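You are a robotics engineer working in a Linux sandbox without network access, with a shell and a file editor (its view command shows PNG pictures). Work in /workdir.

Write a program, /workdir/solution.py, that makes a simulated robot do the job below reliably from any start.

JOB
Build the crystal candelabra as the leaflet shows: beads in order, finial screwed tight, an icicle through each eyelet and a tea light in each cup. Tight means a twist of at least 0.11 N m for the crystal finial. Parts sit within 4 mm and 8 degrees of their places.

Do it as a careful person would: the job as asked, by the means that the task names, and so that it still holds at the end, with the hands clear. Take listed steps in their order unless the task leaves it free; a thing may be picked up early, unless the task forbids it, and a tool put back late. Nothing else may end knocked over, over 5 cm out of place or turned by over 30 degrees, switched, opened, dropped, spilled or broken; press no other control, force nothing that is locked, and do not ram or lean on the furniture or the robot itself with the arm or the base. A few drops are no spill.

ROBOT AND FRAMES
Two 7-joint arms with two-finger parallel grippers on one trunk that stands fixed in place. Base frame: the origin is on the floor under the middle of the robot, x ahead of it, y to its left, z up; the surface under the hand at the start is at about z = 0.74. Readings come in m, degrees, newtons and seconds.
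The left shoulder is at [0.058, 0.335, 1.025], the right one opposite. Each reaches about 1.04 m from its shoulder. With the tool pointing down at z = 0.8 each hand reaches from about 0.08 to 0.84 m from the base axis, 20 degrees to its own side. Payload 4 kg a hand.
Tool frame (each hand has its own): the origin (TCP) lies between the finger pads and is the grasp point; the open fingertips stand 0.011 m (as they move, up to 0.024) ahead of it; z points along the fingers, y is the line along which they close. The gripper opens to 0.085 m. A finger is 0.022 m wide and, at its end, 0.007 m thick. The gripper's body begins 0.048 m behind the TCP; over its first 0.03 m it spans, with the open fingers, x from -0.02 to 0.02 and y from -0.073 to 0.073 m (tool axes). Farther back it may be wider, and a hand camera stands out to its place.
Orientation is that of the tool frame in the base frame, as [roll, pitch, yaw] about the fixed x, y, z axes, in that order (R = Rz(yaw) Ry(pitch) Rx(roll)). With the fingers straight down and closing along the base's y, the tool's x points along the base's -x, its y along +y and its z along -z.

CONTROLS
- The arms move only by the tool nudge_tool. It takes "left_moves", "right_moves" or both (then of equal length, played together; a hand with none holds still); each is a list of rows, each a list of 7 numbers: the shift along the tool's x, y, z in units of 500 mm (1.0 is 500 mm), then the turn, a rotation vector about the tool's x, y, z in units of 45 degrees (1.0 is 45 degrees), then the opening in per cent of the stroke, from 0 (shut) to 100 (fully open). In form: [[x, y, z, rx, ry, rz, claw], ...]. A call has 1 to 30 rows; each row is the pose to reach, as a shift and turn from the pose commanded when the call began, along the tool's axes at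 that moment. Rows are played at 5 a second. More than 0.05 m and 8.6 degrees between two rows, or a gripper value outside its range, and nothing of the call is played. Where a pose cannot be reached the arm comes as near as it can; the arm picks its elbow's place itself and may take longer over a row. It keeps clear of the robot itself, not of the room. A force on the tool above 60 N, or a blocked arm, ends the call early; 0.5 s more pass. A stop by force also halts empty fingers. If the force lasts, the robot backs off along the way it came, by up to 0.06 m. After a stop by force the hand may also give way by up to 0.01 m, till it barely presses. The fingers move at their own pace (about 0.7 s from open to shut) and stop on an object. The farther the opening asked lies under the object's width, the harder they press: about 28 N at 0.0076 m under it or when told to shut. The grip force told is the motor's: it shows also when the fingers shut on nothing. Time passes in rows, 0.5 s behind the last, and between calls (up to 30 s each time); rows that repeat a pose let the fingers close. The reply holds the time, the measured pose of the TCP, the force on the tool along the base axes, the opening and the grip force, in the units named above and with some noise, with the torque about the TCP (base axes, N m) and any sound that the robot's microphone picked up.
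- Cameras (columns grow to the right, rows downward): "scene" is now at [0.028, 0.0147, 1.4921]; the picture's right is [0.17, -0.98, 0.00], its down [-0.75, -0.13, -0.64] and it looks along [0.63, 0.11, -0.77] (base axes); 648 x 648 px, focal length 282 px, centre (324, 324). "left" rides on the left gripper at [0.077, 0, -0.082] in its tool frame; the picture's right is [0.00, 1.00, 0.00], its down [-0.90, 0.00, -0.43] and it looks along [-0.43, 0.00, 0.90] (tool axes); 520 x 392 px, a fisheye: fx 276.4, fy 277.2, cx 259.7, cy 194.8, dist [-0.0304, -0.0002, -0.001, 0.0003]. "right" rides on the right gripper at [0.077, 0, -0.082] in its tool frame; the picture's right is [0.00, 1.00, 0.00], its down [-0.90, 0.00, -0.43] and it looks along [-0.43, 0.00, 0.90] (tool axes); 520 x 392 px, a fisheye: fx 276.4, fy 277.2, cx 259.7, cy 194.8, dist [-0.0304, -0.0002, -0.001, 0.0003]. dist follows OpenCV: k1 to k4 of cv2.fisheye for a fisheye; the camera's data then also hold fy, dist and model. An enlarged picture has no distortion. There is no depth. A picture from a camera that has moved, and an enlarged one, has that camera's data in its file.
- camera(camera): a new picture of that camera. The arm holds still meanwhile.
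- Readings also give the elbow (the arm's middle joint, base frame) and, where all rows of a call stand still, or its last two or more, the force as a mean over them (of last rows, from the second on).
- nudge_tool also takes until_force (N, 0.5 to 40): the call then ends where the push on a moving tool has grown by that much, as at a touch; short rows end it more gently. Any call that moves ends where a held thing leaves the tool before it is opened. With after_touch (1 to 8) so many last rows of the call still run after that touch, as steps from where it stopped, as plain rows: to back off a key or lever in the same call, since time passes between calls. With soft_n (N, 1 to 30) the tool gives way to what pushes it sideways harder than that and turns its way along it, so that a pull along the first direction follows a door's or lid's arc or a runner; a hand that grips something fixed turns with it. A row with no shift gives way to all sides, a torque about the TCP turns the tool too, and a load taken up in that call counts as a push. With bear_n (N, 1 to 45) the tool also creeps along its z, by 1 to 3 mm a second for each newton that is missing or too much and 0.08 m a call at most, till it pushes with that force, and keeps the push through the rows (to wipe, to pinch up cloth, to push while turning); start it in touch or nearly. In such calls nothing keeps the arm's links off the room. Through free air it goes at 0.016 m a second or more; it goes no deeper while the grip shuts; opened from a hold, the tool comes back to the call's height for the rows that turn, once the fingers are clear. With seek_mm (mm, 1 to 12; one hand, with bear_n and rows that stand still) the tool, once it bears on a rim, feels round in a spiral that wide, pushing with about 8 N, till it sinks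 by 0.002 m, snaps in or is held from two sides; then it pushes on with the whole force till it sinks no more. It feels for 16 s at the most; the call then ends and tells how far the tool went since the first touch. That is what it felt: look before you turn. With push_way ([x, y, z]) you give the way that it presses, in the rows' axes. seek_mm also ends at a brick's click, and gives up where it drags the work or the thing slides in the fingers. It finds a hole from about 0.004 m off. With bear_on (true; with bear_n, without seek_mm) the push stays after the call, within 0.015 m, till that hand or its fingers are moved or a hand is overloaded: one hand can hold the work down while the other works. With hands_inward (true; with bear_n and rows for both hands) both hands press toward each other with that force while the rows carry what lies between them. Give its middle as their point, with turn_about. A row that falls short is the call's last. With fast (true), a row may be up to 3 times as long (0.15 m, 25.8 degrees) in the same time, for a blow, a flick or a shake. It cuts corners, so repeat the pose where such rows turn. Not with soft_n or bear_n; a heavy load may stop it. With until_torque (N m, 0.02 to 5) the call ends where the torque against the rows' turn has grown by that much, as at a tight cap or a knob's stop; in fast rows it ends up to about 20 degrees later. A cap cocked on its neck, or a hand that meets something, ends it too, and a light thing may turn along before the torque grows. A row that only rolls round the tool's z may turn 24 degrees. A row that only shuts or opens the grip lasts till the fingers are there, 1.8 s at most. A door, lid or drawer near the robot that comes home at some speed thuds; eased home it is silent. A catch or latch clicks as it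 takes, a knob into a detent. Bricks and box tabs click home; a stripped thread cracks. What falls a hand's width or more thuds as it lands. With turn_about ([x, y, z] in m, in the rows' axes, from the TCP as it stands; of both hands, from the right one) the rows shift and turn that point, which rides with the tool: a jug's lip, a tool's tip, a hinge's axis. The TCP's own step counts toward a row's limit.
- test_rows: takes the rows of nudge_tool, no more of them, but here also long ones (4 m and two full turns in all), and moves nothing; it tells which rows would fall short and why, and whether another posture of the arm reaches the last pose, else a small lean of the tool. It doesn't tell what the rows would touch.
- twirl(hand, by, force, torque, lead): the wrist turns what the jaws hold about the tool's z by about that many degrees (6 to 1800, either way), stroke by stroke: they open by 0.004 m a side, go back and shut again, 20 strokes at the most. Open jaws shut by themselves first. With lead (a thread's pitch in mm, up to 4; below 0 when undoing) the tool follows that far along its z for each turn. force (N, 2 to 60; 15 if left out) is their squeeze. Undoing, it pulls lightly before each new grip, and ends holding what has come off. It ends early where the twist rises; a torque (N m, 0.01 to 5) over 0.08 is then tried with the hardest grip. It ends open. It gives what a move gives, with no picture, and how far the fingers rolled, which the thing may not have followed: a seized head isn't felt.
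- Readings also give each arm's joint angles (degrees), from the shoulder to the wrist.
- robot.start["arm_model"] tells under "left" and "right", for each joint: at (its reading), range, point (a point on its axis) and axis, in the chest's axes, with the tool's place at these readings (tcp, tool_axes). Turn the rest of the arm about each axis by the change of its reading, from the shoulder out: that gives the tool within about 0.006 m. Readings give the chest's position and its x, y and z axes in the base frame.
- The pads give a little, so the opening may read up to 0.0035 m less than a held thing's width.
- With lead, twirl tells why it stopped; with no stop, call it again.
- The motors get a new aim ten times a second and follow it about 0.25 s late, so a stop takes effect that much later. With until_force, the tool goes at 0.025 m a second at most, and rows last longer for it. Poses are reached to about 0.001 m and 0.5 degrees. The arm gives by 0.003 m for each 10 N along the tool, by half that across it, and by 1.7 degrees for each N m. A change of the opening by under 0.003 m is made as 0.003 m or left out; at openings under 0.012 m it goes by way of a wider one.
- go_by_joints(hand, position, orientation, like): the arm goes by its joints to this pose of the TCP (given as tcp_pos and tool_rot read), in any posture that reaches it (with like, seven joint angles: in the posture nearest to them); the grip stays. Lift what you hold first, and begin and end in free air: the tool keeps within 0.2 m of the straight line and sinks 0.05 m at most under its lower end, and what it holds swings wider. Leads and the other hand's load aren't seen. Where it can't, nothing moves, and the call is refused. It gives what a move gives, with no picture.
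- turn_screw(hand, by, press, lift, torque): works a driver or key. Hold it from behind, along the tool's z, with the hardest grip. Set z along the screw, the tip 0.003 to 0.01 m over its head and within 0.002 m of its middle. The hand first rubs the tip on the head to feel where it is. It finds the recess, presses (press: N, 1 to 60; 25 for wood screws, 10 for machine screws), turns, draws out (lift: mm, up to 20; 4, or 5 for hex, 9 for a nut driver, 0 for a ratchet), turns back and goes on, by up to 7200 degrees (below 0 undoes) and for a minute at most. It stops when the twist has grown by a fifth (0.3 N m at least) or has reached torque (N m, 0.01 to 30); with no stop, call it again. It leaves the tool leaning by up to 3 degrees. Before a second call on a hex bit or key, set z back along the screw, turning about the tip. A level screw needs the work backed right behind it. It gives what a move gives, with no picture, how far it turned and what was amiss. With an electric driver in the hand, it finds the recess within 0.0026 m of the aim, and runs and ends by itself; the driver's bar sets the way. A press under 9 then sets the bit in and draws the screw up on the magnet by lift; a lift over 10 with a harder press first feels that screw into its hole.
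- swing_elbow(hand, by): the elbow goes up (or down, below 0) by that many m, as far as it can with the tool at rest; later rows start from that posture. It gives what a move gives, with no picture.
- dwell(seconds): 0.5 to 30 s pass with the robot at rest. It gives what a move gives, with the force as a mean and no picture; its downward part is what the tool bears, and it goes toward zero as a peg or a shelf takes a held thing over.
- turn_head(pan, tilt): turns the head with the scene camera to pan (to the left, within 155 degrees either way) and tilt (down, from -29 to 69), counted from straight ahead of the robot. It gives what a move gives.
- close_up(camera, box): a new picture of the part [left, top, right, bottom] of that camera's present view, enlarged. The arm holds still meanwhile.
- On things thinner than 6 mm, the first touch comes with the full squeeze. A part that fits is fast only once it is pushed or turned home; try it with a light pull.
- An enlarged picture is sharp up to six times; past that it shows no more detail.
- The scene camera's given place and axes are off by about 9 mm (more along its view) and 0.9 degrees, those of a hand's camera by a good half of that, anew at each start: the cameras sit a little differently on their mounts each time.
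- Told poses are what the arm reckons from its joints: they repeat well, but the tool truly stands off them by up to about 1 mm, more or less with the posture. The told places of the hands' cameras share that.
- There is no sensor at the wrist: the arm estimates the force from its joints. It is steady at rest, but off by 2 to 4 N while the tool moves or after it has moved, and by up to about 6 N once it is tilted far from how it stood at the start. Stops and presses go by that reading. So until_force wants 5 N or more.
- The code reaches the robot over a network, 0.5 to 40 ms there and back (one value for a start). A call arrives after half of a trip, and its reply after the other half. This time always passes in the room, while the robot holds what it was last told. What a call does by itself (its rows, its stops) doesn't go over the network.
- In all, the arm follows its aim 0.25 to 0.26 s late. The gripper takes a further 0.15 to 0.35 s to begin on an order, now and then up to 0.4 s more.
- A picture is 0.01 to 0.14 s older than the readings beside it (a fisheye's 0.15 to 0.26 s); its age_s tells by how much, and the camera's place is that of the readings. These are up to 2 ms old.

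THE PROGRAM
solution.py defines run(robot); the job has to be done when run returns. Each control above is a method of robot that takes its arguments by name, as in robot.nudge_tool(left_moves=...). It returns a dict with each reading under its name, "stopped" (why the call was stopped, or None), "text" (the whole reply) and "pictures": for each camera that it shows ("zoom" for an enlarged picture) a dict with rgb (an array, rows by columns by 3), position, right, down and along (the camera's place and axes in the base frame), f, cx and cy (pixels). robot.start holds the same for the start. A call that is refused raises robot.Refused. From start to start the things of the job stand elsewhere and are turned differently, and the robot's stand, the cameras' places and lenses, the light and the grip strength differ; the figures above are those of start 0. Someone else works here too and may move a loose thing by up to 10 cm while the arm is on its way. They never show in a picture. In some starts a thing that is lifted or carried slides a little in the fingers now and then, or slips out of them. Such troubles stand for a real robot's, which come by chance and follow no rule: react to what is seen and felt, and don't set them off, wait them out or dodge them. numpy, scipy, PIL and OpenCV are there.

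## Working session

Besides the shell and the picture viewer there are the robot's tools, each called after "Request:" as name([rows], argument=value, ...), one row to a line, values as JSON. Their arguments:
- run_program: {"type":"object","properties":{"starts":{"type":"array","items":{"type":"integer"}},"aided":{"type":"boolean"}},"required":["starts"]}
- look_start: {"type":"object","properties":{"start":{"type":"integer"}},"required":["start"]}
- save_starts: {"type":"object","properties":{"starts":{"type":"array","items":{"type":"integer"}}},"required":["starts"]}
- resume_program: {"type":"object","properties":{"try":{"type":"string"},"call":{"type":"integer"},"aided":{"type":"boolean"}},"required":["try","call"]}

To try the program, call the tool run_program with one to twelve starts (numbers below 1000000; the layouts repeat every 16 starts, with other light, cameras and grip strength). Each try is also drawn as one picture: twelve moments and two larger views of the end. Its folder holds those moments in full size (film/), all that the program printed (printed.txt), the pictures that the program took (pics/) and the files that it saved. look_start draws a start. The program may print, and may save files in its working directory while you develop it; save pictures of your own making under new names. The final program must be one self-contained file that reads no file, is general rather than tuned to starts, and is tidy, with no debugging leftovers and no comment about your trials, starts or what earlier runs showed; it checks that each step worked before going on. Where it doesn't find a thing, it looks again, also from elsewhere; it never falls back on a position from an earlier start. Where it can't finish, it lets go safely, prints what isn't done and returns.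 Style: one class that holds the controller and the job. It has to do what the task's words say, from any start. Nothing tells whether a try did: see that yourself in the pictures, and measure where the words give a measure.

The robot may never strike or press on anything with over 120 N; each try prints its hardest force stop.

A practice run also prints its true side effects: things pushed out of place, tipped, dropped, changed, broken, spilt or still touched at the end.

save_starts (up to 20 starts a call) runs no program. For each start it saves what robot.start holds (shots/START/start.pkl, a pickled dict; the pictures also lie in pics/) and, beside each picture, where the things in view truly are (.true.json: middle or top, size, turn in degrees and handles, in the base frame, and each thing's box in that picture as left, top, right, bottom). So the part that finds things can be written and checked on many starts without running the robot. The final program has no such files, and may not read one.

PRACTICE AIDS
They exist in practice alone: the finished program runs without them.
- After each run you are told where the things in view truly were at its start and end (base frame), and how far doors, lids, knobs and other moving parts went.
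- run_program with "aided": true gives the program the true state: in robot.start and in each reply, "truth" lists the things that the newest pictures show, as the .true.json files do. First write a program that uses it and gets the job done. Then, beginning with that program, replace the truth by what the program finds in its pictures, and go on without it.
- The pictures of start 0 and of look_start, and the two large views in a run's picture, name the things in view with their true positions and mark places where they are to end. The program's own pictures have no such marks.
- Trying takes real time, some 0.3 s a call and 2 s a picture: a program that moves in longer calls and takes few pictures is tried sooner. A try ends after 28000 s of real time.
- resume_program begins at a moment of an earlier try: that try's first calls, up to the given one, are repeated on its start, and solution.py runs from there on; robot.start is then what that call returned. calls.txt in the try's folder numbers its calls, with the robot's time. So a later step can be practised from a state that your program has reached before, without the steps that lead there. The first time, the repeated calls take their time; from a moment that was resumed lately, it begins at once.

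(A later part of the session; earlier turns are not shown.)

```bash
cd /workdir && ls && wc -l src/*.py && cat src/a_geometry.py src/b_shapes.py
```

```text
all_scene.png
dev
m.jpg
m2.jpg
o1.txt
o2.txt
pics
runs
shots
solution.py
src
start0
   99 src/a_geometry.py
  153 src/b_shapes.py
  236 src/c_vision.py
  202 src/c_wsearch.py
   80 src/d_arm.py
  242 src/e_control.py
 1012 total
"""Builds the crystal candelabra of the leaflet with two arms and their cameras.

Things are found by fitting their shapes to the edges in pictures.  Each is gripped
in a way that leaves room both where it lies and where it goes, is measured again in
the hand, is lowered under a force limit and is looked at once more in its place.
Poses are 4 x 4 matrices in the base frame; shapes are written in millimetres.
"""
from contextlib import suppress
from functools import lru_cache
from itertools import combinations, islice, product
from types import SimpleNamespace

import cv2
import numpy as np
from scipy.optimize import least_squares
from scipy.spatial.transform import Rotation

MM = 0.001
TABLE_TOP, MAT_TOP = 0.740, 0.748
MAT = np.array([0.16, 0.38])
UP = np.array([0.0, 0.0, 1.0])


# ---------------------------------------------------------------------- geometry

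def unit(v):
    v = np.asarray(v, float)
    return v / np.maximum(np.linalg.norm(v, axis=-1, keepdims=True), 1e-12)


def turn(vector):
    return cv2.Rodrigues(np.asarray(vector, float))[0]


def turn_vector(R):
    return Rotation.from_matrix(R).as_rotvec()


def about_y(degrees):
    return turn([0, np.radians(degrees), 0])


def about_z(degrees):
    return turn([0, 0, np.radians(degrees)])


def angle(a, b):
    return np.degrees(np.arccos(np.clip(unit(a) @ unit(b), -1, 1)))


def swing(a, b):
    """The shortest rotation that takes direction a to direction b."""
    axis = np.cross(a, b)
    if np.linalg.norm(axis) < 1e-9:
        axis = np.cross(a, [0.6, 0.8, 0.0])
    return turn(unit(axis) * np.radians(angle(a, b)))


def pose(position=(0, 0, 0), R=np.eye(3)):
    T = np.eye(4)
    T[:3, :3], T[:3, 3] = R, position
    return T


def inverse(T):
    return pose(-T[:3, :3].T @ T[:3, 3], T[:3, :3].T)


def apply(T, points):
    return np.asarray(points) @ T[:3, :3].T + T[:3, 3]


def shifted(T, by):
    return pose(T[:3, 3] + by, T[:3, :3])


def turned(T, R, centre):
    return pose(centre + R @ (T[:3, 3] - centre), R @ T[:3, :3])


def heading(T):
    return np.degrees(np.arctan2(T[1, 0], T[0, 0]))


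def wrap(degrees, period=360):
    return (degrees + period / 2) % period - period / 2


def either_way(limit, step):
    return sorted(np.arange(-limit, limit + step / 2, step), key=abs)


def cross_box(origins, directions, low, high):
    """Where rays enter and leave a box."""
    directions = np.where(np.abs(directions) < 1e-9, 1e-9, directions)
    a, b = (low - origins) / directions, (high - origins) / directions
    near, far = np.minimum(a, b).T, np.maximum(a, b).T
    return np.maximum(np.maximum(near[0], near[1]), near[2]), np.minimum(np.minimum(far[0], far[1]), far[2])


# ------------------------------------------------------------------------ shapes
# A piece has edge samples (point, tangent, normals of the two faces, sharpness) and
# a solid that hides what is behind it.  Soft edges show only as an outline.

def lathe(profile, at=(0, 0), step=1.5):
    """A body of revolution; its profile (radius, height, sharp) runs up the outside."""
    profile = np.array(profile, float)
    rz = profile[:, :2]
    sides = np.roll(rz, -1, 0) - rz
    normals = unit(sides[:, ::-1] * [1, -1])

    def spun(pair, phi):
        return np.c_[pair[0] * np.cos(phi), pair[0] * np.sin(phi), np.full(len(phi), pair[1])]

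    edges = []
    for i, (radius, _, sharp) in enumerate(profile):
        if radius > 0.8:
            phi = np.linspace(0, 2 * np.pi, max(8, int(2 * np.pi * radius / step)), endpoint=False)
            edges.append(np.c_[spun(rz[i], phi), spun((1, 0), phi + np.pi / 2), spun(normals[i - 1], phi),
                               spun(normals[i], phi), np.full(len(phi), sharp)])
        if normals[i, 0] > 0.05 and radius < 40:
            phi, half = np.linspace(0, 2 * np.pi, 40, endpoint=False), np.pi / 40
            count = max(1, round(np.linalg.norm(sides[i]) / step))
            for share in (np.arange(count) + 0.5) / count:
                edges.append(np.c_[spun(rz[i] + share * sides[i], phi), spun(unit(sides[i]), phi),
                                   spun(normals[i], phi - half), spun(normals[i], phi + half), 0 * phi])
    edges = np.vstack(edges)
    edges[:, :3] = (edges[:, :3] + [*at, 0]) * MM
    radius, low, high = rz[:, 0].max(), rz[:, 1].min(), rz[:, 1].max()
    section = np.zeros((int((high - low) * 4) + 3, int(radius * 6) + 3), np.uint8)
    cv2.fillPoly(section, [np.round((rz - [0, low]) * 4 + [0, 1]).astype(np.int32)], 1)
    solid = SimpleNamespace(origin=np.array([*at, low]) * MM, section=cv2.erode(section, np.ones((3, 3))) > 0,
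                            low=np.array([-radius, -radius, 0]) * MM,
                            high=np.array([radius, radius, high - low]) * MM)
    return edges, solid


def block(x, y, z, sharp=1, step=1.5, hollow=False):
    """A box between the given limits, or with hollow the mouth of a square hole."""
    limits = np.array([x, y, z], float)
    edges = []
    for along in range(3):
        a, b = (along + 1) % 3, (along + 2) % 3
        count = max(2, round(np.ptp(limits[along]) / step))
        for i, j in product((0, 1), repeat=2):
            if hollow and (along == 2 or (i if a == 2 else j) == 0):
                continue
            rows = np.zeros((count, 13))
            rows[:, along] = limits[along, 0] + np.ptp(limits[along]) * (np.arange(count) + 0.5) / count
            rows[:, [a, b, 3 + along, 6 + a, 9 + b, 12]] = limits[a, i], limits[b, j], 1, 2 * i - 1, 2 * j - 1, sharp
            edges.append(rows)
    edges = np.vstack(edges)
    edges[:, :3] *= MM
    low, high = limits[:, 0] + 0.3, limits[:, 1] - 0.3
    return edges, None if hollow else SimpleNamespace(origin=np.zeros(3), section=None, low=low * MM, high=high * MM)


def square(half, z, **options):
    return block((-half, half), (-half, half), z, **options)


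def around(radius, first):
    return [radius * about_z(first + 90 * i)[:2, 0] for i in range(4)]


def mirrored(lower, height):
    return lower + [(radius, height - z, sharp) for radius, z, sharp in lower[::-1]]


SOCKETS, EYELETS = around(77.5, 0), around(77.5, 45)
PLATE_TOP, ROD_TOP = 13 * MM, 183 * MM
PROFILES = {
    "foot": [(6.2, 0, 1), (25, 0, 1), (25, 7, 1), (11, 26, 1), (7.2, 26, 1), (6.2, 25, 1)],
    "spacer": mirrored([(6.2, 1, 1), (7.2, 0, 1), (13, 0, 1), (14, 1, 1)], 10),
    "bead": mirrored([(6.2, 0.8, 1), (7, 0, 0), (9.5, 0, 0), (14.5, 4.5, 0), (16.5, 10.6, 0)], 28),
    "ball": mirrored([(6.2, 0.8, 0), (7, 0, 1), (11.5, 0, 0), (18.5, 5.7, 0), (21.3, 14.4, 0)], 38),
    "finial": [(0, 12, 0), (3.2, 12, 0), (3.2, 1, 1), (4.2, 0, 1), (11, 0, 1), (11, 14, 1), (8.7, 14, 0),
               (13.5, 21, 0), (13.6, 31.5, 0), (0.8, 51.5, 0), (0, 51.5, 0)],
    "icicle": [(0, 0, 0), (0.6, 0, 0), (1.2, 10, 0), (3.2, 48, 0), (6.4, 48, 0), (7.2, 49, 0), (7.2, 59, 0),
               (4, 63, 0), (0, 63, 0)],
    "cup": [(0, 0, 0), (3.7, 0, 0), (5, 2, 0), (5, 13, 0), (9, 13, 1), (9, 19.5, 1), (19, 20.5, 0), (22.5, 23, 0),
            (22.5, 35, 1), (20.3, 35, 1), (20.3, 24, 0), (0, 24, 0)],
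    "light": [(0, 0, 0), (18.2, 0, 1), (18.9, 0.8, 0), (18.9, 17.8, 1), (17.2, 18, 1), (2, 18, 0), (2, 21, 0),
              (4, 26, 0), (2.5, 33, 0), (0.4, 39, 0), (0, 39, 0)],
    "socket": [(5.3, 0, 0), (9.7, 0, 1), (9.7, 15, 1), (6.6, 15, 1), (5.3, 13.7, 1)],
    "eyelet": [(4.2, 0, 0), (8.2, 0, 1), (8.2, 8, 1), (5.3, 8, 1), (4.2, 6.9, 1)],
    "hoop": [(77.5 + 3.2 * np.sin(a), 4 - 3.2 * np.cos(a), 0) for a in np.arange(12) * np.pi / 6],
    "stud": [(0, 169, 0), (2.75, 169, 0), (2.9, 181.5, 0), (1.8, 183, 1), (0, 183, 0)],
}


BLOCKS = {"mat": ((-160, 160), (-380, 380), (-8, 0)), "leaflet": ((0, 6), (-210, 210), (0, 310)),
          "icicle rack": ((-84, 84), (-25, 25), (0, 56)), "cup rack": ((-22, 22), (-135, 135), (0, 20))}


def pieces_of(kind):
    if kind in BLOCKS:
        return [block(*BLOCKS[kind], step=4)]
    if kind == "base":
        return [square(58, (0, 12.5), step=3), square(4, (12.5, 166)),
                lathe(PROFILES["stud"], step=0.7)]
    if kind == "crown":
        return ([square(13, (0, 18)), square(5.3, (17, 18), hollow=True), square(4.3, (16, 17), hollow=True),
                 block((-68, 68), (-4.5, 4.5), (0, 8), step=3), block((-4.5, 4.5), (-68, 68), (0, 8), step=3),
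                 lathe(PROFILES["hoop"], step=3)]
                + [lathe(PROFILES["socket"], at) for at in SOCKETS]
                + [lathe(PROFILES["eyelet"], at) for at in EYELETS])
    return [lathe(PROFILES[kind])]


@lru_cache(None)
def shape(kind):
    pieces = pieces_of(kind)
    edges = np.vstack([edges for edges, _ in pieces])
    points = edges[:, :3]
    centre = (points.min(0) + points.max(0)) / 2
    cloud = points[np.unique(np.round(points / (3 * MM)), axis=0, return_index=True)[1]]
    return SimpleNamespace(edges=edges, solids=[solid for _, solid in pieces if solid], cloud=cloud, centre=centre,
                           radius=np.linalg.norm(points - centre, axis=1).max(), height=points[:, 2].max(),
                           width=np.hypot(points[:, 0], points[:, 1]).max())


def thing(kind, T):
    return SimpleNamespace(kind=kind, T=T)


def middle(item):
    return apply(item.T, shape(item.kind).centre)


def fingertip(width):
    """How far the fingertips stand ahead of the TCP at this opening."""
    return 24.3 * MM - 57 * MM + np.sqrt((57 * MM) ** 2 - (width / 2 - 5.5 * MM) ** 2)


@lru_cache(None)
def hand_boxes(width):
    """The hand as boxes (low and high corner) in the tool frame; the first two are the pads."""
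    w, tip = width / 2 / MM, fingertip(width) / MM
    finger = [((-11, w, tip - 38), (11, w + 7, tip)),
              ((-8, w, tip - 42), (8, w + 14, tip - 6)),
              ((-16, w, tip - 56), (16, w + 32, tip - 39)),
              ((-20, min(w, 20), -94), (20, max(w + 32, 58), tip - 50)),
              ((-20, 0, -94), (20, 74, tip - 78))]
    boxes = []
    for (x0, y0, z0), (x1, y1, z1) in finger:
        boxes += [((x0, y0, z0), (x1, y1, z1)), ((x0, -y1, z0), (x1, -y0, z1))]
    boxes += [((-20, -44, -102), (20, 44, -48)), ((-38, -38, -330), (38, 38, -100)),
              ((-58, -19, -123), (-30, 19, -83)), ((63, -15, -117), (100, 15, -80)),
              ((30, -8, -130), (70, 8, -102)), ((30, -54, -172), (82, 54, -138))]
    return np.array(boxes, float) * MM
```

```bash
cd /workdir && cat src/c_vision.py
```

```text
# ------------------------------------------------------------------------ vision
# A view is an undistorted picture with its camera's pose and the hands that were in it.

def project(view, points):
    lens = np.array([[view.f, 0, view.centre[0]], [0, view.f, view.centre[1]], [0, 0, 1]]) @ inverse(view.T)[:3]
    points = np.asarray(points)
    if not points.size:
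        return points[..., :2]
    scaled = cv2.transform(points.reshape(1, -1, 3), lens).reshape(points.shape)
    return scaled[..., :2] / np.maximum(scaled[..., 2:], 1e-6)


def sample(view, points, blur=0):
    """The colours at which points are seen; blur is a step in a pyramid of blurs."""
    if blur not in view.blurred:
        view.blurred[blur] = cv2.GaussianBlur(view.rgb, (0, 0), 0.8 * 1.5 ** blur)[::1 + blur // 2, ::1 + blur // 2].copy()
    pixels = (project(view, points) / (1 + blur // 2)).astype(np.float32)
    colours = cv2.remap(view.blurred[blur], pixels, None, cv2.INTER_LINEAR, borderMode=cv2.BORDER_REPLICATE)
    return colours.astype(np.float32)


def in_picture(view, points, margin=3):
    pixels = project(view, points)
    return ((pixels > margin) & (pixels < np.array(view.rgb.shape[1::-1]) - margin)).all(-1)


def behind_things(points, eye, things):
    hidden = np.zeros(len(points), bool)
    length = np.linalg.norm(eye - points, axis=1)
    rays = (eye - points) / length[:, None]
    for item in things:
        form = shape(item.kind)
        if not (np.linalg.norm(np.cross(middle(item) - points, rays), axis=1) < form.radius).any():
            continue
        starts, ways = apply(inverse(item.T), points), rays @ item.T[:3, :3]
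        for solid in form.solids:
            enter, leave = cross_box(starts - solid.origin, ways, solid.low, solid.high)
            enter = np.maximum(enter, 0.5 * MM)
            hit = np.flatnonzero((leave > enter) & (enter < length) & ~hidden)
            if solid.section is not None and len(hit):
                steps = np.linspace(0, 1, int((leave - enter)[hit].max() / (1.2 * MM)) + 2)
                reach = enter[hit, None] + (leave - enter)[hit, None] * steps
                p = (starts[hit, None] - solid.origin + ways[hit, None] * reach[..., None]) * (4 / MM)
                rows, columns = (p[..., 2] + 1.5).astype(int), (np.hypot(p[..., 0], p[..., 1]) + 0.5).astype(int)
                hit = hit[solid.section[rows, columns].any(1)]
            hidden[hit] = True
    return hidden


def behind_hands(points, eye, hands, margin=1.2 * MM):
    hidden = np.zeros(len(points), bool)
    for T, width in hands:
        starts, end = apply(inverse(T), points), apply(inverse(T), eye)
        boxes = hand_boxes(width)
        enter, leave = cross_box(starts, end - starts, boxes[:, 0].min(0) - margin, boxes[:, 1].max(0) + margin)
        if not ((leave > np.maximum(enter, 0)) & (enter < 1)).any():
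            continue
        for low, high in boxes:
            if np.linalg.norm(end - np.clip(end, low, high)) > 12 * MM:
                enter, leave = cross_box(starts, end - starts, low - margin, high + margin)
                hidden |= (leave > np.maximum(enter, 0)) & (enter < 1)
    return hidden


def outline(item, eye):
    """Points on the edges that a thing shows to an eye, and the direction across each."""
    edges = shape(item.kind).edges
    toward = apply(inverse(item.T), eye) - edges[:, :3]
    first, second = (edges[:, 6:9] * toward).sum(1) > 0, (edges[:, 9:12] * toward).sum(1) > 0
    edges = edges[(first != second) | (first & (edges[:, 12] > 0))]
    points = apply(item.T, edges[:, :3])
    across = np.cross(edges[:, 3:6] @ item.T[:3, :3].T, unit(eye - points))
    keep = (np.linalg.norm(across, axis=1) > 0.35) & ~behind_things(points, eye, [item])
    return points[keep], unit(across[keep])


def seen_outline(item, view, others=(), near=None):
    eye = view.T[:3, 3]
    points, across = outline(item, eye)
    keep = in_picture(view, points)
    if near is not None:
        keep &= np.linalg.norm(points - near[0], axis=1) < near[1]
    points, across = points[keep], across[keep]
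    keep = ~behind_hands(points, eye, view.hands) & ~behind_things(points, eye, others)
    return points[keep], across[keep]


def find_edges(view, points, across, slack):
    """How far across each point the picture's edge lies, and how clear it is (0 to 1)."""
    rays = points - view.T[:3, 3]
    pixel = np.linalg.norm(rays, axis=1).mean() / view.f
    step = max(slack / 4, 0.7 * pixel)
    count = int(np.ceil(2.2 * slack / step)) + 2
    offsets = np.arange(-count, count + 1) * step
    blur = int(np.clip(np.log(0.7 * step / pixel / 0.8) / np.log(1.5), 0, 6))
    along = np.cross(across, unit(rays)) * max(0.5 * MM, 1.5 * step)
    line = points[:, None] + across[:, None] * offsets[:, None]
    strips = np.stack([np.sqrt(sample(view, line + k * along[:, None], blur) + 8) for k in (-1, 0, 1)])
    mean = strips.mean(0)
    slope = np.linalg.norm(mean[:, 2:] - mean[:, :-2], axis=2)
    strength = np.maximum(slope - 0.25 * np.linalg.norm(strips[2] - strips[0], axis=2)[:, 1:-1], 0)
    left, centre, right = slope[:, :-2], slope[:, 1:-1], slope[:, 2:]
    clear = strength[:, 1:-1] ** 2 / (strength[:, 1:-1] ** 2 + 0.45 ** 2) * ((centre >= left) & (centre > right))
    place = offsets[2:-2] + step * np.clip((right - left) / (2 * (2 * centre - left - right) + 1e-6), -0.5, 0.5)
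    best = np.argmax(clear * np.exp(-0.5 * (place / slack) ** 2), axis=1)
    rows = np.arange(len(points))
    return place[rows, best], clear[rows, best]


def leeway(shift, degrees, R=np.eye(3)):
    """The stiffness of a guess that may be off by so much along and about the axes R."""
    axes = np.kron(np.eye(2), R)
    return axes @ np.diag(np.r_[np.ones(3) / shift, np.ones(3) / np.radians(degrees)] ** 2) @ axes.T


FREE, UPRIGHT = leeway(10 * MM, 20), leeway([10 * MM, 10 * MM, MM], [0.001, 0.001, 20])


def fit(item, views, others=(), slack=2 * MM, finest=0.4 * MM, stiffness=FREE, near=None):
    """Moves a thing onto the edges in the views; its score is the share of them that is found."""
    result = thing(item.kind, item.T.copy())
    moved = np.zeros(6)
    rounds = max(1, int(np.ceil(np.log(slack / finest) / np.log(1.35))))
    for width in [slack, *np.geomspace(slack, finest, rounds + 1), finest]:
        centre, rows, misses, weights = middle(result), [], [], []
        for view in views:
            points, across = seen_outline(result, view, others, near)
            if len(points) > 5:
                miss, clear = find_edges(view, points, across, width)
                rows.append(np.c_[across, np.cross(points - centre, across)])
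                misses.append(miss)
                weights.append(clear)
        if not rows:
            result.score, result.support = 0.0, 0.0
            return result
        rows, misses, weights = np.vstack(rows), np.concatenate(misses), np.concatenate(weights)
        change = np.zeros(6)
        for _ in range(4):
            agree = weights * np.exp(-0.5 * ((misses - rows @ change) / width) ** 2)
            weighted = rows.T * agree / (2 * width) ** 2
            change = np.linalg.solve(weighted @ rows + stiffness, weighted @ misses - stiffness @ moved)
        moved += change
        result.T = shifted(turned(result.T, turn(change[3:]), centre), change[:3])
    result.score, result.support = agree.mean(), agree.sum()
    return result


def fisheye_rays(picture, pixels):
    flat = (pixels + 0.5 - [picture["cx"], picture["cy"]]) / [picture["f"], picture["fy"]]
    bent = theta = np.linalg.norm(flat, axis=1)
    for _ in range(6):
        theta = bent / np.polyval([*picture["dist"][::-1], 1], theta ** 2)
    return np.c_[unit(flat) * np.sin(theta)[:, None], np.cos(theta)]


def fisheye_pixels(picture, local):
    theta = np.arctan2(np.linalg.norm(local[..., :2], axis=-1), local[..., 2])
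    bent = theta * np.polyval([*picture["dist"][::-1], 1], theta ** 2)
    return unit(local[..., :2]) * bent[..., None] * [picture["f"], picture["fy"]] + [picture["cx"], picture["cy"]]


def told_pose(picture):
    axes = np.c_[picture["right"], picture["down"], picture["along"]]
    return pose(picture["position"], Rotation.from_matrix(axes).as_matrix())


def mounting_error(pictures):
    """The pose of a hand camera in its told frame that makes rays to the same spots meet, and those spots."""
    sift, matcher = cv2.SIFT_create(1500, contrastThreshold=0.02), cv2.BFMatcher()
    told = np.array([told_pose(picture) for picture in pictures])
    rays, marks, pairs = [], [], []
    for picture in pictures:
        grey = cv2.resize(cv2.cvtColor(picture["rgb"], cv2.COLOR_RGB2GRAY), None, fx=2, fy=2,
                          interpolation=cv2.INTER_CUBIC)
        spots, described = sift.detectAndCompute(grey, None)
        small = [i for i, spot in enumerate(spots) if spot.size < 24]
        rays.append(fisheye_rays(picture, np.array([spots[i].pt for i in small]) / 2 - 0.375))
        marks.append(described[small])
    for i, j in combinations(range(len(pictures)), 2):
        if np.linalg.norm(told[i, :3, 3] - told[j, :3, 3]) > 0.03:
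            pairs += [(i, j, *rays[i][a.queryIdx], *rays[j][a.trainIdx])
                      for a, b in matcher.knnMatch(marks[i], marks[j], k=2) if a.distance < 0.75 * b.distance]

    def meeting(error, pairs):
        cameras = told @ pose(error[:3], turn(error[3:]))
        one, two = cameras[pairs[:, 0].astype(int)], cameras[pairs[:, 1].astype(int)]
        a = np.einsum("nij,nj->ni", one[:, :3, :3], pairs[:, 2:5])
        b = np.einsum("nij,nj->ni", two[:, :3, :3], pairs[:, 5:8])
        between, normal = two[:, :3, 3] - one[:, :3, 3], np.cross(a, b)
        ta, tb = np.cross(between, a), np.cross(between, b)
        miss = (between * normal).sum(1) / np.sqrt((ta ** 2).sum(1) + (tb ** 2).sum(1))
        depth = np.minimum((ta * normal).sum(1), (tb * normal).sum(1)) / ((normal ** 2).sum(1) + 1e-12)
        reach = (tb * normal).sum(1) / ((normal ** 2).sum(1) + 1e-12)
        return miss, depth, one[:, :3, 3] + reach[:, None] * a, np.linalg.norm(normal, axis=1)

    pairs, error = np.array(pairs), np.zeros(6)
    miss, depth, _, _ = meeting(error, pairs)
    pairs = pairs[(np.abs(miss) < 0.06) & (depth > 0.18) & (depth < 2)]
    for spread in (0.01, 0.003, 0.001):
        error = least_squares(lambda e: meeting(e, pairs)[0] / spread, error, loss="cauchy", x_scale=0.01).x
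    miss, _, spots, parallax = meeting(error, pairs)
    return pose(error[:3], turn(error[3:])), spots[(np.abs(miss) < 0.002) & (parallax > 0.15)]


def top_view(view, frame, xs, ys, blur=0):
    """The picture laid onto the x-y plane of a frame, and where it holds anything."""
    grid = (frame[:3, 3] + xs[:, None] * frame[:3, 0] + ys[:, None, None] * frame[:3, 1]).astype(np.float32)
    coarse = grid[2::5, 2::5]
    free = ~behind_hands(coarse.reshape(-1, 3), view.T[:3, 3], view.hands, 3 * MM).reshape(coarse.shape[:2])
    free = cv2.resize((free & in_picture(view, coarse, 6)).astype(np.uint8), grid.shape[1::-1])
    return sample(view, grid, blur), free > 0


def warmth(rgb):
    """Near 0 for grey and white, about 0.25 for wood, below 0 for teal."""
    return (rgb[..., 0] - rgb[..., 2]) / (rgb[..., 0] + rgb[..., 2] + 10)



def mat_in(view):
    """The pose of the dark rectangle that has wood all round it, or None."""
    step, best = 4 * MM, (0.0, None)
    xs, ys = np.arange(0.1, 1.1, step), np.arange(-0.9, 0.9, step)
    inner = np.round(2 * MAT[::-1] / step).astype(int)
    template = np.pad(np.pad(np.zeros(inner - 14), 7, constant_values=-1), 7, constant_values=1).astype(np.float32)
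    template[template < 0] *= (template > 0).sum() / (template < 0).sum()
    for yaw in np.arange(-30, 30.1, 1.0):
        frame = pose(UP * MAT_TOP, about_z(yaw))
        rgb = sample(view, apply(frame, np.stack([*np.meshgrid(xs, ys), np.zeros((len(ys), len(xs)))], axis=-1)))
        contrast = cv2.matchTemplate(warmth(rgb), template, cv2.TM_CCORR) / (template > 0).sum()
        _, score, _, corner = cv2.minMaxLoc(contrast)
        if score > best[0]:
            centre = np.array([xs[0], ys[0]]) + step * (corner + (np.array(template.shape[::-1]) - 1) / 2)
            best = (score, frame @ pose([*centre, 0]))
    return best[1] if best[0] > 0.07 else None
```

```bash
cd /workdir && cat src/c_wsearch.py src/d_arm.py
```

```text
# ------------------------------------------------------------------------ search

CELL, LAYER = 2 * MM, 4 * MM
# The tilts at which each kind comes to rest: the usual ones, and those after a fall.
RESTS = {"icicle rack": (0,), "cup rack": (0,), "base": (0,), "crown": (0,), "light": (0, 20), "bead": (90,),
         "cup": (0, 30, 50, 67), "foot": (0, 20), "spacer": (0, 25), "finial": (90,), "ball": (90,), "icicle": ()}
FALLEN = {"foot": (126, 180), "spacer": (90,), "cup": (90, 160, 180), "light": (70, 90, 110), "finial": (0, 70, 110),
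          "crown": (0,), "icicle": (86,)}
EITHER_END = ("bead", "ball", "spacer")
YAWS = {"crown": np.arange(0, 90, 6), "base": np.arange(0, 90, 3), "icicle rack": (-3, 0, 3), "cup rack": (-2, 0, 2)}
TEAL = ("bead", "icicle")


def edge_layers(views, frame, xs, ys):
    """For level planes from the table up: the edge directions that the views agree on."""
    heights = TABLE_TOP + LAYER * np.arange(17)
    sums = np.zeros((len(heights), len(ys), len(xs), 3), np.float32)
    plane = pose([*frame[:2, 3], MAT_TOP + 15 * MM], frame[:3, :3])
    for view in views:
        eye = apply(inverse(plane), view.T[:3, 3])
        corners = (np.array(list(product((0, view.rgb.shape[1]), (0, view.rgb.shape[0])))) - view.centre) / view.f
        rays = np.c_[corners, np.ones(4)] @ (plane[:3, :3].T @ view.T[:3, :3]).T
        spots = eye[:2] + rays[:, :2] * eye[2] / np.maximum(-rays[:, 2:], 0.3)
        low = np.max([spots.min(0), eye[:2] - 1.3 * eye[2], [xs[0] - 0.03, ys[0] - 0.03]], axis=0)
        high = np.min([spots.max(0), eye[:2] + 1.3 * eye[2], [xs[-1] + 0.03, ys[-1] + 0.03]], axis=0)
        if (high - low).min() < 0.02:
            continue
        us, vs = np.arange(low[0], high[0], MM), np.arange(low[1], high[1], MM)
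        rgb, valid = top_view(view, plane, us, vs, blur=1)
        dx, dy = (cv2.Sobel(np.sqrt(rgb + 8), -1, *order) / 8 for order in ((1, 0), (0, 1)))
        tensor = [cv2.transform(part, np.ones((1, 3))) for part in (dx * dx - dy * dy, 2 * dx * dy, dx * dx + dy * dy)]
        tensor = cv2.GaussianBlur(cv2.merge(tensor), (0, 0), 1)
        steep = eye[2] ** 2 / (eye[2] ** 2 + (us - eye[0]) ** 2 + (vs[:, None] - eye[1]) ** 2)
        field = np.dstack([tensor[..., :2] / (tensor[..., 2:] + 0.2 ** 2), np.ones(valid.shape)])
        field = (field * (valid * steep ** 3)[..., None]).astype(np.float32)
        for total, height in zip(sums, heights):
            scale = 1 - (height - plane[2, 3]) / eye[2]
            corner = (eye[:2] + scale * (low - eye[:2]) - [xs[0], ys[0]]) / CELL
            start = np.clip(corner, 0, total.shape[1::-1]).astype(int)
            part = total[start[1]:start[1] + len(vs), start[0]:start[0] + len(us)]
            if part.size:
                part += cv2.warpAffine(field, np.c_[np.eye(2) * scale * MM / CELL, corner - start], part.shape[1::-1])
        view.blurred.clear()
    return np.moveaxis(sums[..., :2] / (sums[..., 2:] + 0.05), -1, 1).copy()


@lru_cache(None)
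def template(kind, tilt, yaw):
    """A pose at rest on the origin, and for its edges from above: cell, layer and direction."""
    form, R = shape(kind), about_z(yaw) @ about_y(tilt)
    T = pose(-np.r_[(R @ form.centre)[:2], (form.edges[:, :3] @ R[2]).min()], R)
    points, across = outline(thing(kind, T), UP * 0.4)
    low = np.flatnonzero(points[:, 2] < 14.4 * LAYER)
    chosen = np.random.default_rng(0).permutation(low)[:60]
    twice = 2 * np.arctan2(across[chosen, 1], across[chosen, 0])
    return T, np.round(points[chosen] / [CELL, CELL, LAYER]).astype(int), np.c_[np.cos(twice), np.sin(twice)]


def guesses(layers, frame, xs, ys, kind, tilt):
    """Likely poses of a kind at one tilt in edge layers, the likeliest first."""
    best, winner, options = np.zeros(layers.shape[2:], np.float32), np.zeros(layers.shape[2:], int), []
    for floor in (2,) if kind in BLOCKS else (0, 2):
        step = 360 if tilt in (0, 180) else 45 if tilt < 30 or kind in ("bead", "ball") else 15
        for yaw in YAWS.get(kind, range(0, 360, step)):
            T, cells, ways = template(kind, tilt, yaw)
            score = np.zeros_like(best)
            for (i, j, k), way in zip(cells, ways):
                if abs(i) < len(xs) and abs(j) < len(ys):
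                    target = score[max(0, -j):len(ys) - max(0, j), max(0, -i):len(xs) - max(0, i)]
                    for layer, weight in zip(layers[k + floor], way / len(ways)):
                        cv2.scaleAdd(layer[max(0, j):len(ys) + min(0, j), max(0, i):len(xs) + min(0, i)],
                                     weight, target, target)
            winner[score > best] = len(options)
            np.maximum(best, score, out=best)
            options.append(shifted(T, UP * (TABLE_TOP + floor * LAYER - frame[2, 3])))
    rows, columns = np.nonzero((best == cv2.dilate(best, np.ones((13, 13)))) & (best > 0.15))
    order = np.argsort(-best[rows, columns])[:40]
    return [thing(kind, frame @ shifted(options[winner[j, i]], [xs[i], ys[j], 0]))
            for j, i in zip(rows[order], columns[order])]


def best_views(views, item, count):
    """The pictures of a thing from up to count places, steep ones first and well apart."""
    centre, radius, places = middle(item), shape(item.kind).radius, {}
    probes = centre + 0.6 * radius * np.array([[0, 0, 0], [1, 0, 0], [-1, 0, 0], [0, 1, 0], [0, -1, 0]])
    for view in views:
        seen = in_picture(view, probes)
        if seen.any():
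            seen &= ~behind_hands(probes, view.T[:3, 3], view.hands)
            place = places.setdefault(tuple(np.round(view.T[:3, 3], 2)), SimpleNamespace(views=[], seen=False))
            place.views.append(view)
            place.seen |= seen
    ways = {eye: unit(eye - centre) for eye, place in places.items() if place.seen.sum() >= 3}
    chosen = []
    while ways and len(chosen) < count:
        eye = max(ways, key=lambda eye: min([30, *(angle(ways[eye], way) for _, way in chosen)]) - 0.5 * angle(ways[eye], UP))
        chosen.append((eye, ways.pop(eye)))
    return [view for eye, _ in chosen for view in places[eye].views]


def tealness(item, views):
    """How teal a thing's outside looks: near 0 for grey, about 0.4 for the teal crystal."""
    cloud = shape(item.kind).cloud
    points = apply(item.T, cloud[cloud[:, 2] > 0.75 * shape(item.kind).height] if item.kind == "icicle" else cloud)
    points = (points + points.mean(0)) / 2
    colours = [sample(view, points[None], 1)[0][in_picture(view, points)] for view in views]
    colours = np.vstack([np.zeros((1, 3)), *colours])
    return float(np.median(-warmth(colours)))


def around_of(item, things, gap=0.06):
    """The other things that stand near enough to hide some of a thing."""
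    return [other for other in things if other is not item and other.kind != "mat"
            and np.linalg.norm((middle(other) - middle(item))[:2]) < shape(other.kind).radius + shape(item.kind).radius + gap]


def find_bore(item, views, others):
    """Refits a nearly round bead, starting from the directions in which its bore shows best."""
    centre, tried = middle(item), []
    for tilt in range(0, 91, 18):
        for yaw in np.arange(0, 360 if tilt < 90 else 180, 360 / max(1, round(20 * np.sin(np.radians(tilt))))):
            R = about_z(yaw) @ about_y(tilt)
            tried.append(thing(item.kind, pose(centre - R @ shape(item.kind).centre, R)))
    tried.sort(key=lambda guess: -support(guess, views, others, 0.8 * MM))
    return max((fit(guess, views, others, MM, 0.5 * MM) for guess in tried[:3] + [item]), key=lambda found: found.support)


def support(item, views, others, slack):
    total = 0.0
    for view in views:
        points, across = seen_outline(item, view, others)
        if len(points):
            miss, clear = find_edges(view, points, across, slack)
            total += (clear * np.exp(-0.5 * (miss / slack) ** 2)).sum()
    return total


def floor_gap(item, mat):
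    """How far a thing hovers over the mat or the table."""
    points = apply(inverse(mat) @ item.T, shape(item.kind).cloud)
    return (points[:, 2] + (MAT_TOP - TABLE_TOP) * (np.abs(points[:, :2]) > MAT).any(1)).min()


def overlaps(item, things, margin):
    """Whether a thing's middle lies in another, seen from above."""
    for other in things:
        offset = apply(inverse(other.T), middle(item))
        if other.kind in BLOCKS or other.kind == "base":
            cloud = shape(other.kind).cloud
            if other.kind != "mat" and ((offset > cloud.min(0) - margin) & (offset < cloud.max(0) + margin))[:2].all():
                return True
        elif (np.linalg.norm((middle(other) - middle(item))[:2]) < 0.75 * shape(other.kind).width + margin
              and abs(middle(other)[2] - middle(item)[2]) < 0.05):
            return True
    return False


def search(views, mat, wanted, known):
    """Finds up to the wanted number of each kind, resting on the table and apart from the known things."""
    xs, ys = np.arange(-0.26, 0.32, CELL), np.arange(-0.58, 0.62, CELL)
    layers, found = edge_layers(views, mat, xs, ys), []
    for rests, tries, least in ((RESTS, 3, 0.55), (RESTS, 8, 0.47), (FALLEN, 4, 0.52)):
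        for kind, tilts in rests.items():
            missing, fits = wanted.get(kind, 0) - sum(item.kind == kind for item in found), []
            for tilt in tilts if missing else ():
                fresh = (guess for guess in guesses(layers, mat, xs, ys, kind, tilt)
                         if not overlaps(guess, known + found, 2 * MM))
                for guess in islice(fresh, missing + tries):
                    seen = best_views(views, guess, 4)
                    if sum(item.score > 0.72 for item in fits) >= missing:
                        break
                    if not seen or (tealness(guess, seen) > 0.12) != (kind in TEAL):
                        continue
                    item = fit(guess, seen, around_of(guess, known + found, 0.02), 2.5 * MM, 0.7 * MM)
                    if item.score > least and item.support > 60 and abs(floor_gap(item, mat)) < 4.5 * MM:
                        rivals = [other for other in fits if overlaps(item, [other], 0)]
                        if all(item.score > other.score for other in rivals):
                            fits = [other for other in fits if not any(other is rival for rival in rivals)] + [item]
            found += sorted(fits, key=lambda item: -item.score)[:missing]
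    for i, item in enumerate(found):
        if item.kind in ("bead", "ball"):
            found[i] = find_bore(item, best_views(views, item, 3), around_of(item, known + found, 0.02))
    return found


def leaflet_in(points, mat):
    """The leaning leaflet behind the mat, from points in space; None if there is none."""
    lean = np.radians(30)
    x, y, z = apply(inverse(mat), points).T
    keep = (x > MAT[0]) & (x < 0.45) & (np.abs(y + 0.05) < 0.42) & (z > 0.012) & (z < 0.27)
    foot, y = (x - (z + MAT_TOP - TABLE_TOP) * np.tan(lean))[keep], y[keep]
    if len(y) < 60:
        return None
    line = [np.median(foot), 0]
    for spread in (0.01, 0.002):
        line = least_squares(lambda q: (foot - q[0] - q[1] * y) / spread, line, loss="cauchy").x
    y = y[np.abs(foot - line[0] - line[1] * y) < 3 * MM]
    centre = np.percentile(y, [0.5, 99.5]).mean()
    R = about_z(-np.degrees(np.arctan(line[1]))) @ turn([0, lean, 0])
    return thing("leaflet", mat @ pose([line[0] + line[1] * centre, centre, TABLE_TOP - MAT_TOP], R))

# -------------------------------------------------------------------------- arms

SIDE = {"left": 1, "right": -1}
DOWN = np.diag([-1.0, 1.0, -1.0])
CAMERA = pose((0.077, 0, -0.082), about_y(-25.5) @ about_z(90))
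STROKE = 0.085
UPPER_ARM, FOREARM, WRIST = 0.4208, 0.3143, 0.3095
ELBOW_TO_LEFT = np.radians(8)


def tool_turn(azimuth, lean=0.0):
    """Fingers down with the camera facing this azimuth, then leaned that way."""
    return about_z(azimuth) @ about_y(-lean) @ DOWN


def tilt_and_yaw(R):
    tilt = swing(-UP, R[:, 2])
    return turn_vector(tilt), heading(tilt.T @ R @ DOWN)


def shoulder(hand):
    return np.array([0.06, 0.333 * SIDE[hand], 1.025])


def posture(hand, tools):
    """Stretch, elbow and joint angles of an arm for tool poses, its elbow up."""
    side, z, y = SIDE[hand], tools[..., :3, 2], tools[..., :3, 1]
    line = tools[..., :3, 3] - WRIST * z - shoulder(hand)
    stretch, way = np.linalg.norm(line, axis=-1, keepdims=True), unit(line)
    length = np.clip(stretch, 0.12, UPPER_ARM + FOREARM - MM)
    along = (UPPER_ARM ** 2 - FOREARM ** 2 + length ** 2) / (2 * length)
    left = unit(np.cross(UP, way))
    out = np.cos(ELBOW_TO_LEFT) * np.cross(way, left) + np.sin(ELBOW_TO_LEFT) * left
    upper = along * way + np.sqrt(UPPER_ARM ** 2 - along ** 2) * out
    fore = unit(length * way - upper)
    hinge2, hinge4, hinge6 = unit(np.cross(UP, upper)), unit(np.cross(upper, fore)), unit(np.cross(fore, z))

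    def between(a, b, axis):
        return np.degrees(np.arctan2((np.cross(a, b) * axis).sum(-1), (a * b).sum(-1)))

    joints = [side * between(hinge2, np.array([0, 1, 0]), UP), between(UP, upper, hinge2),
              side * between(hinge2, hinge4, unit(upper)), between(upper, fore, hinge4),
              side * between(hinge4, hinge6, fore), between(fore, z, hinge6), side * between(-hinge6, y, z)]
    return SimpleNamespace(stretch=stretch[..., 0], elbow=shoulder(hand) + upper, joints=joints,
                           ahead=(upper * np.cross(left, UP)).sum(-1))


def ease(hand, tools):
    """How far the arm is from its limits, in degrees or the like; below 0 it is beyond them."""
    arm = posture(hand, tools)
    return np.min([(0.722 - arm.stretch) * 500, (arm.stretch - 0.26) * 500, (arm.ahead - 0.03) * 200,
                   150 - np.abs(arm.joints[4]), 111 - arm.joints[5], arm.joints[5] - 15], axis=0)


def glide(start, goal, step=0.04, wind=None):
    """Poses along a straight line; wind is the turn about the vertical, else the shortest."""
    (tilt0, yaw0), (tilt1, yaw1) = tilt_and_yaw(start[:3, :3]), tilt_and_yaw(goal[:3, :3])
    wind = wrap(yaw1 - yaw0) if wind is None else wind
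    shift = goal[:3, 3] - start[:3, 3]
    sweep = np.hypot(wind, np.degrees(np.linalg.norm(tilt1 - tilt0)))
    count = max(1, int(np.ceil(max(np.linalg.norm(shift) / step, sweep / 7))))
    return [pose(start[:3, 3] + s * shift, turn(tilt0 + s * (tilt1 - tilt0)) @ tool_turn(yaw0 + s * wind))
            for s in np.arange(1, count + 1) / count]


def box_gaps(points, boxes):
    """For each box, the distance to the nearest of the points; below 0 if one is inside."""
    over = np.maximum(boxes[:, None, 0] - points, points - boxes[:, None, 1])
    outside = np.sqrt((np.maximum(over, 0) ** 2).sum(-1).min(1))
    return np.where(outside > 0, outside, over.max(-1).min(1))


def box_corners(boxes):
    return np.concatenate([boxes[:, choice, range(3)] for choice in product((0, 1), repeat=3)])


class Trouble(Exception):
    """A step did not go as meant; the job looks again and tries anew."""
```

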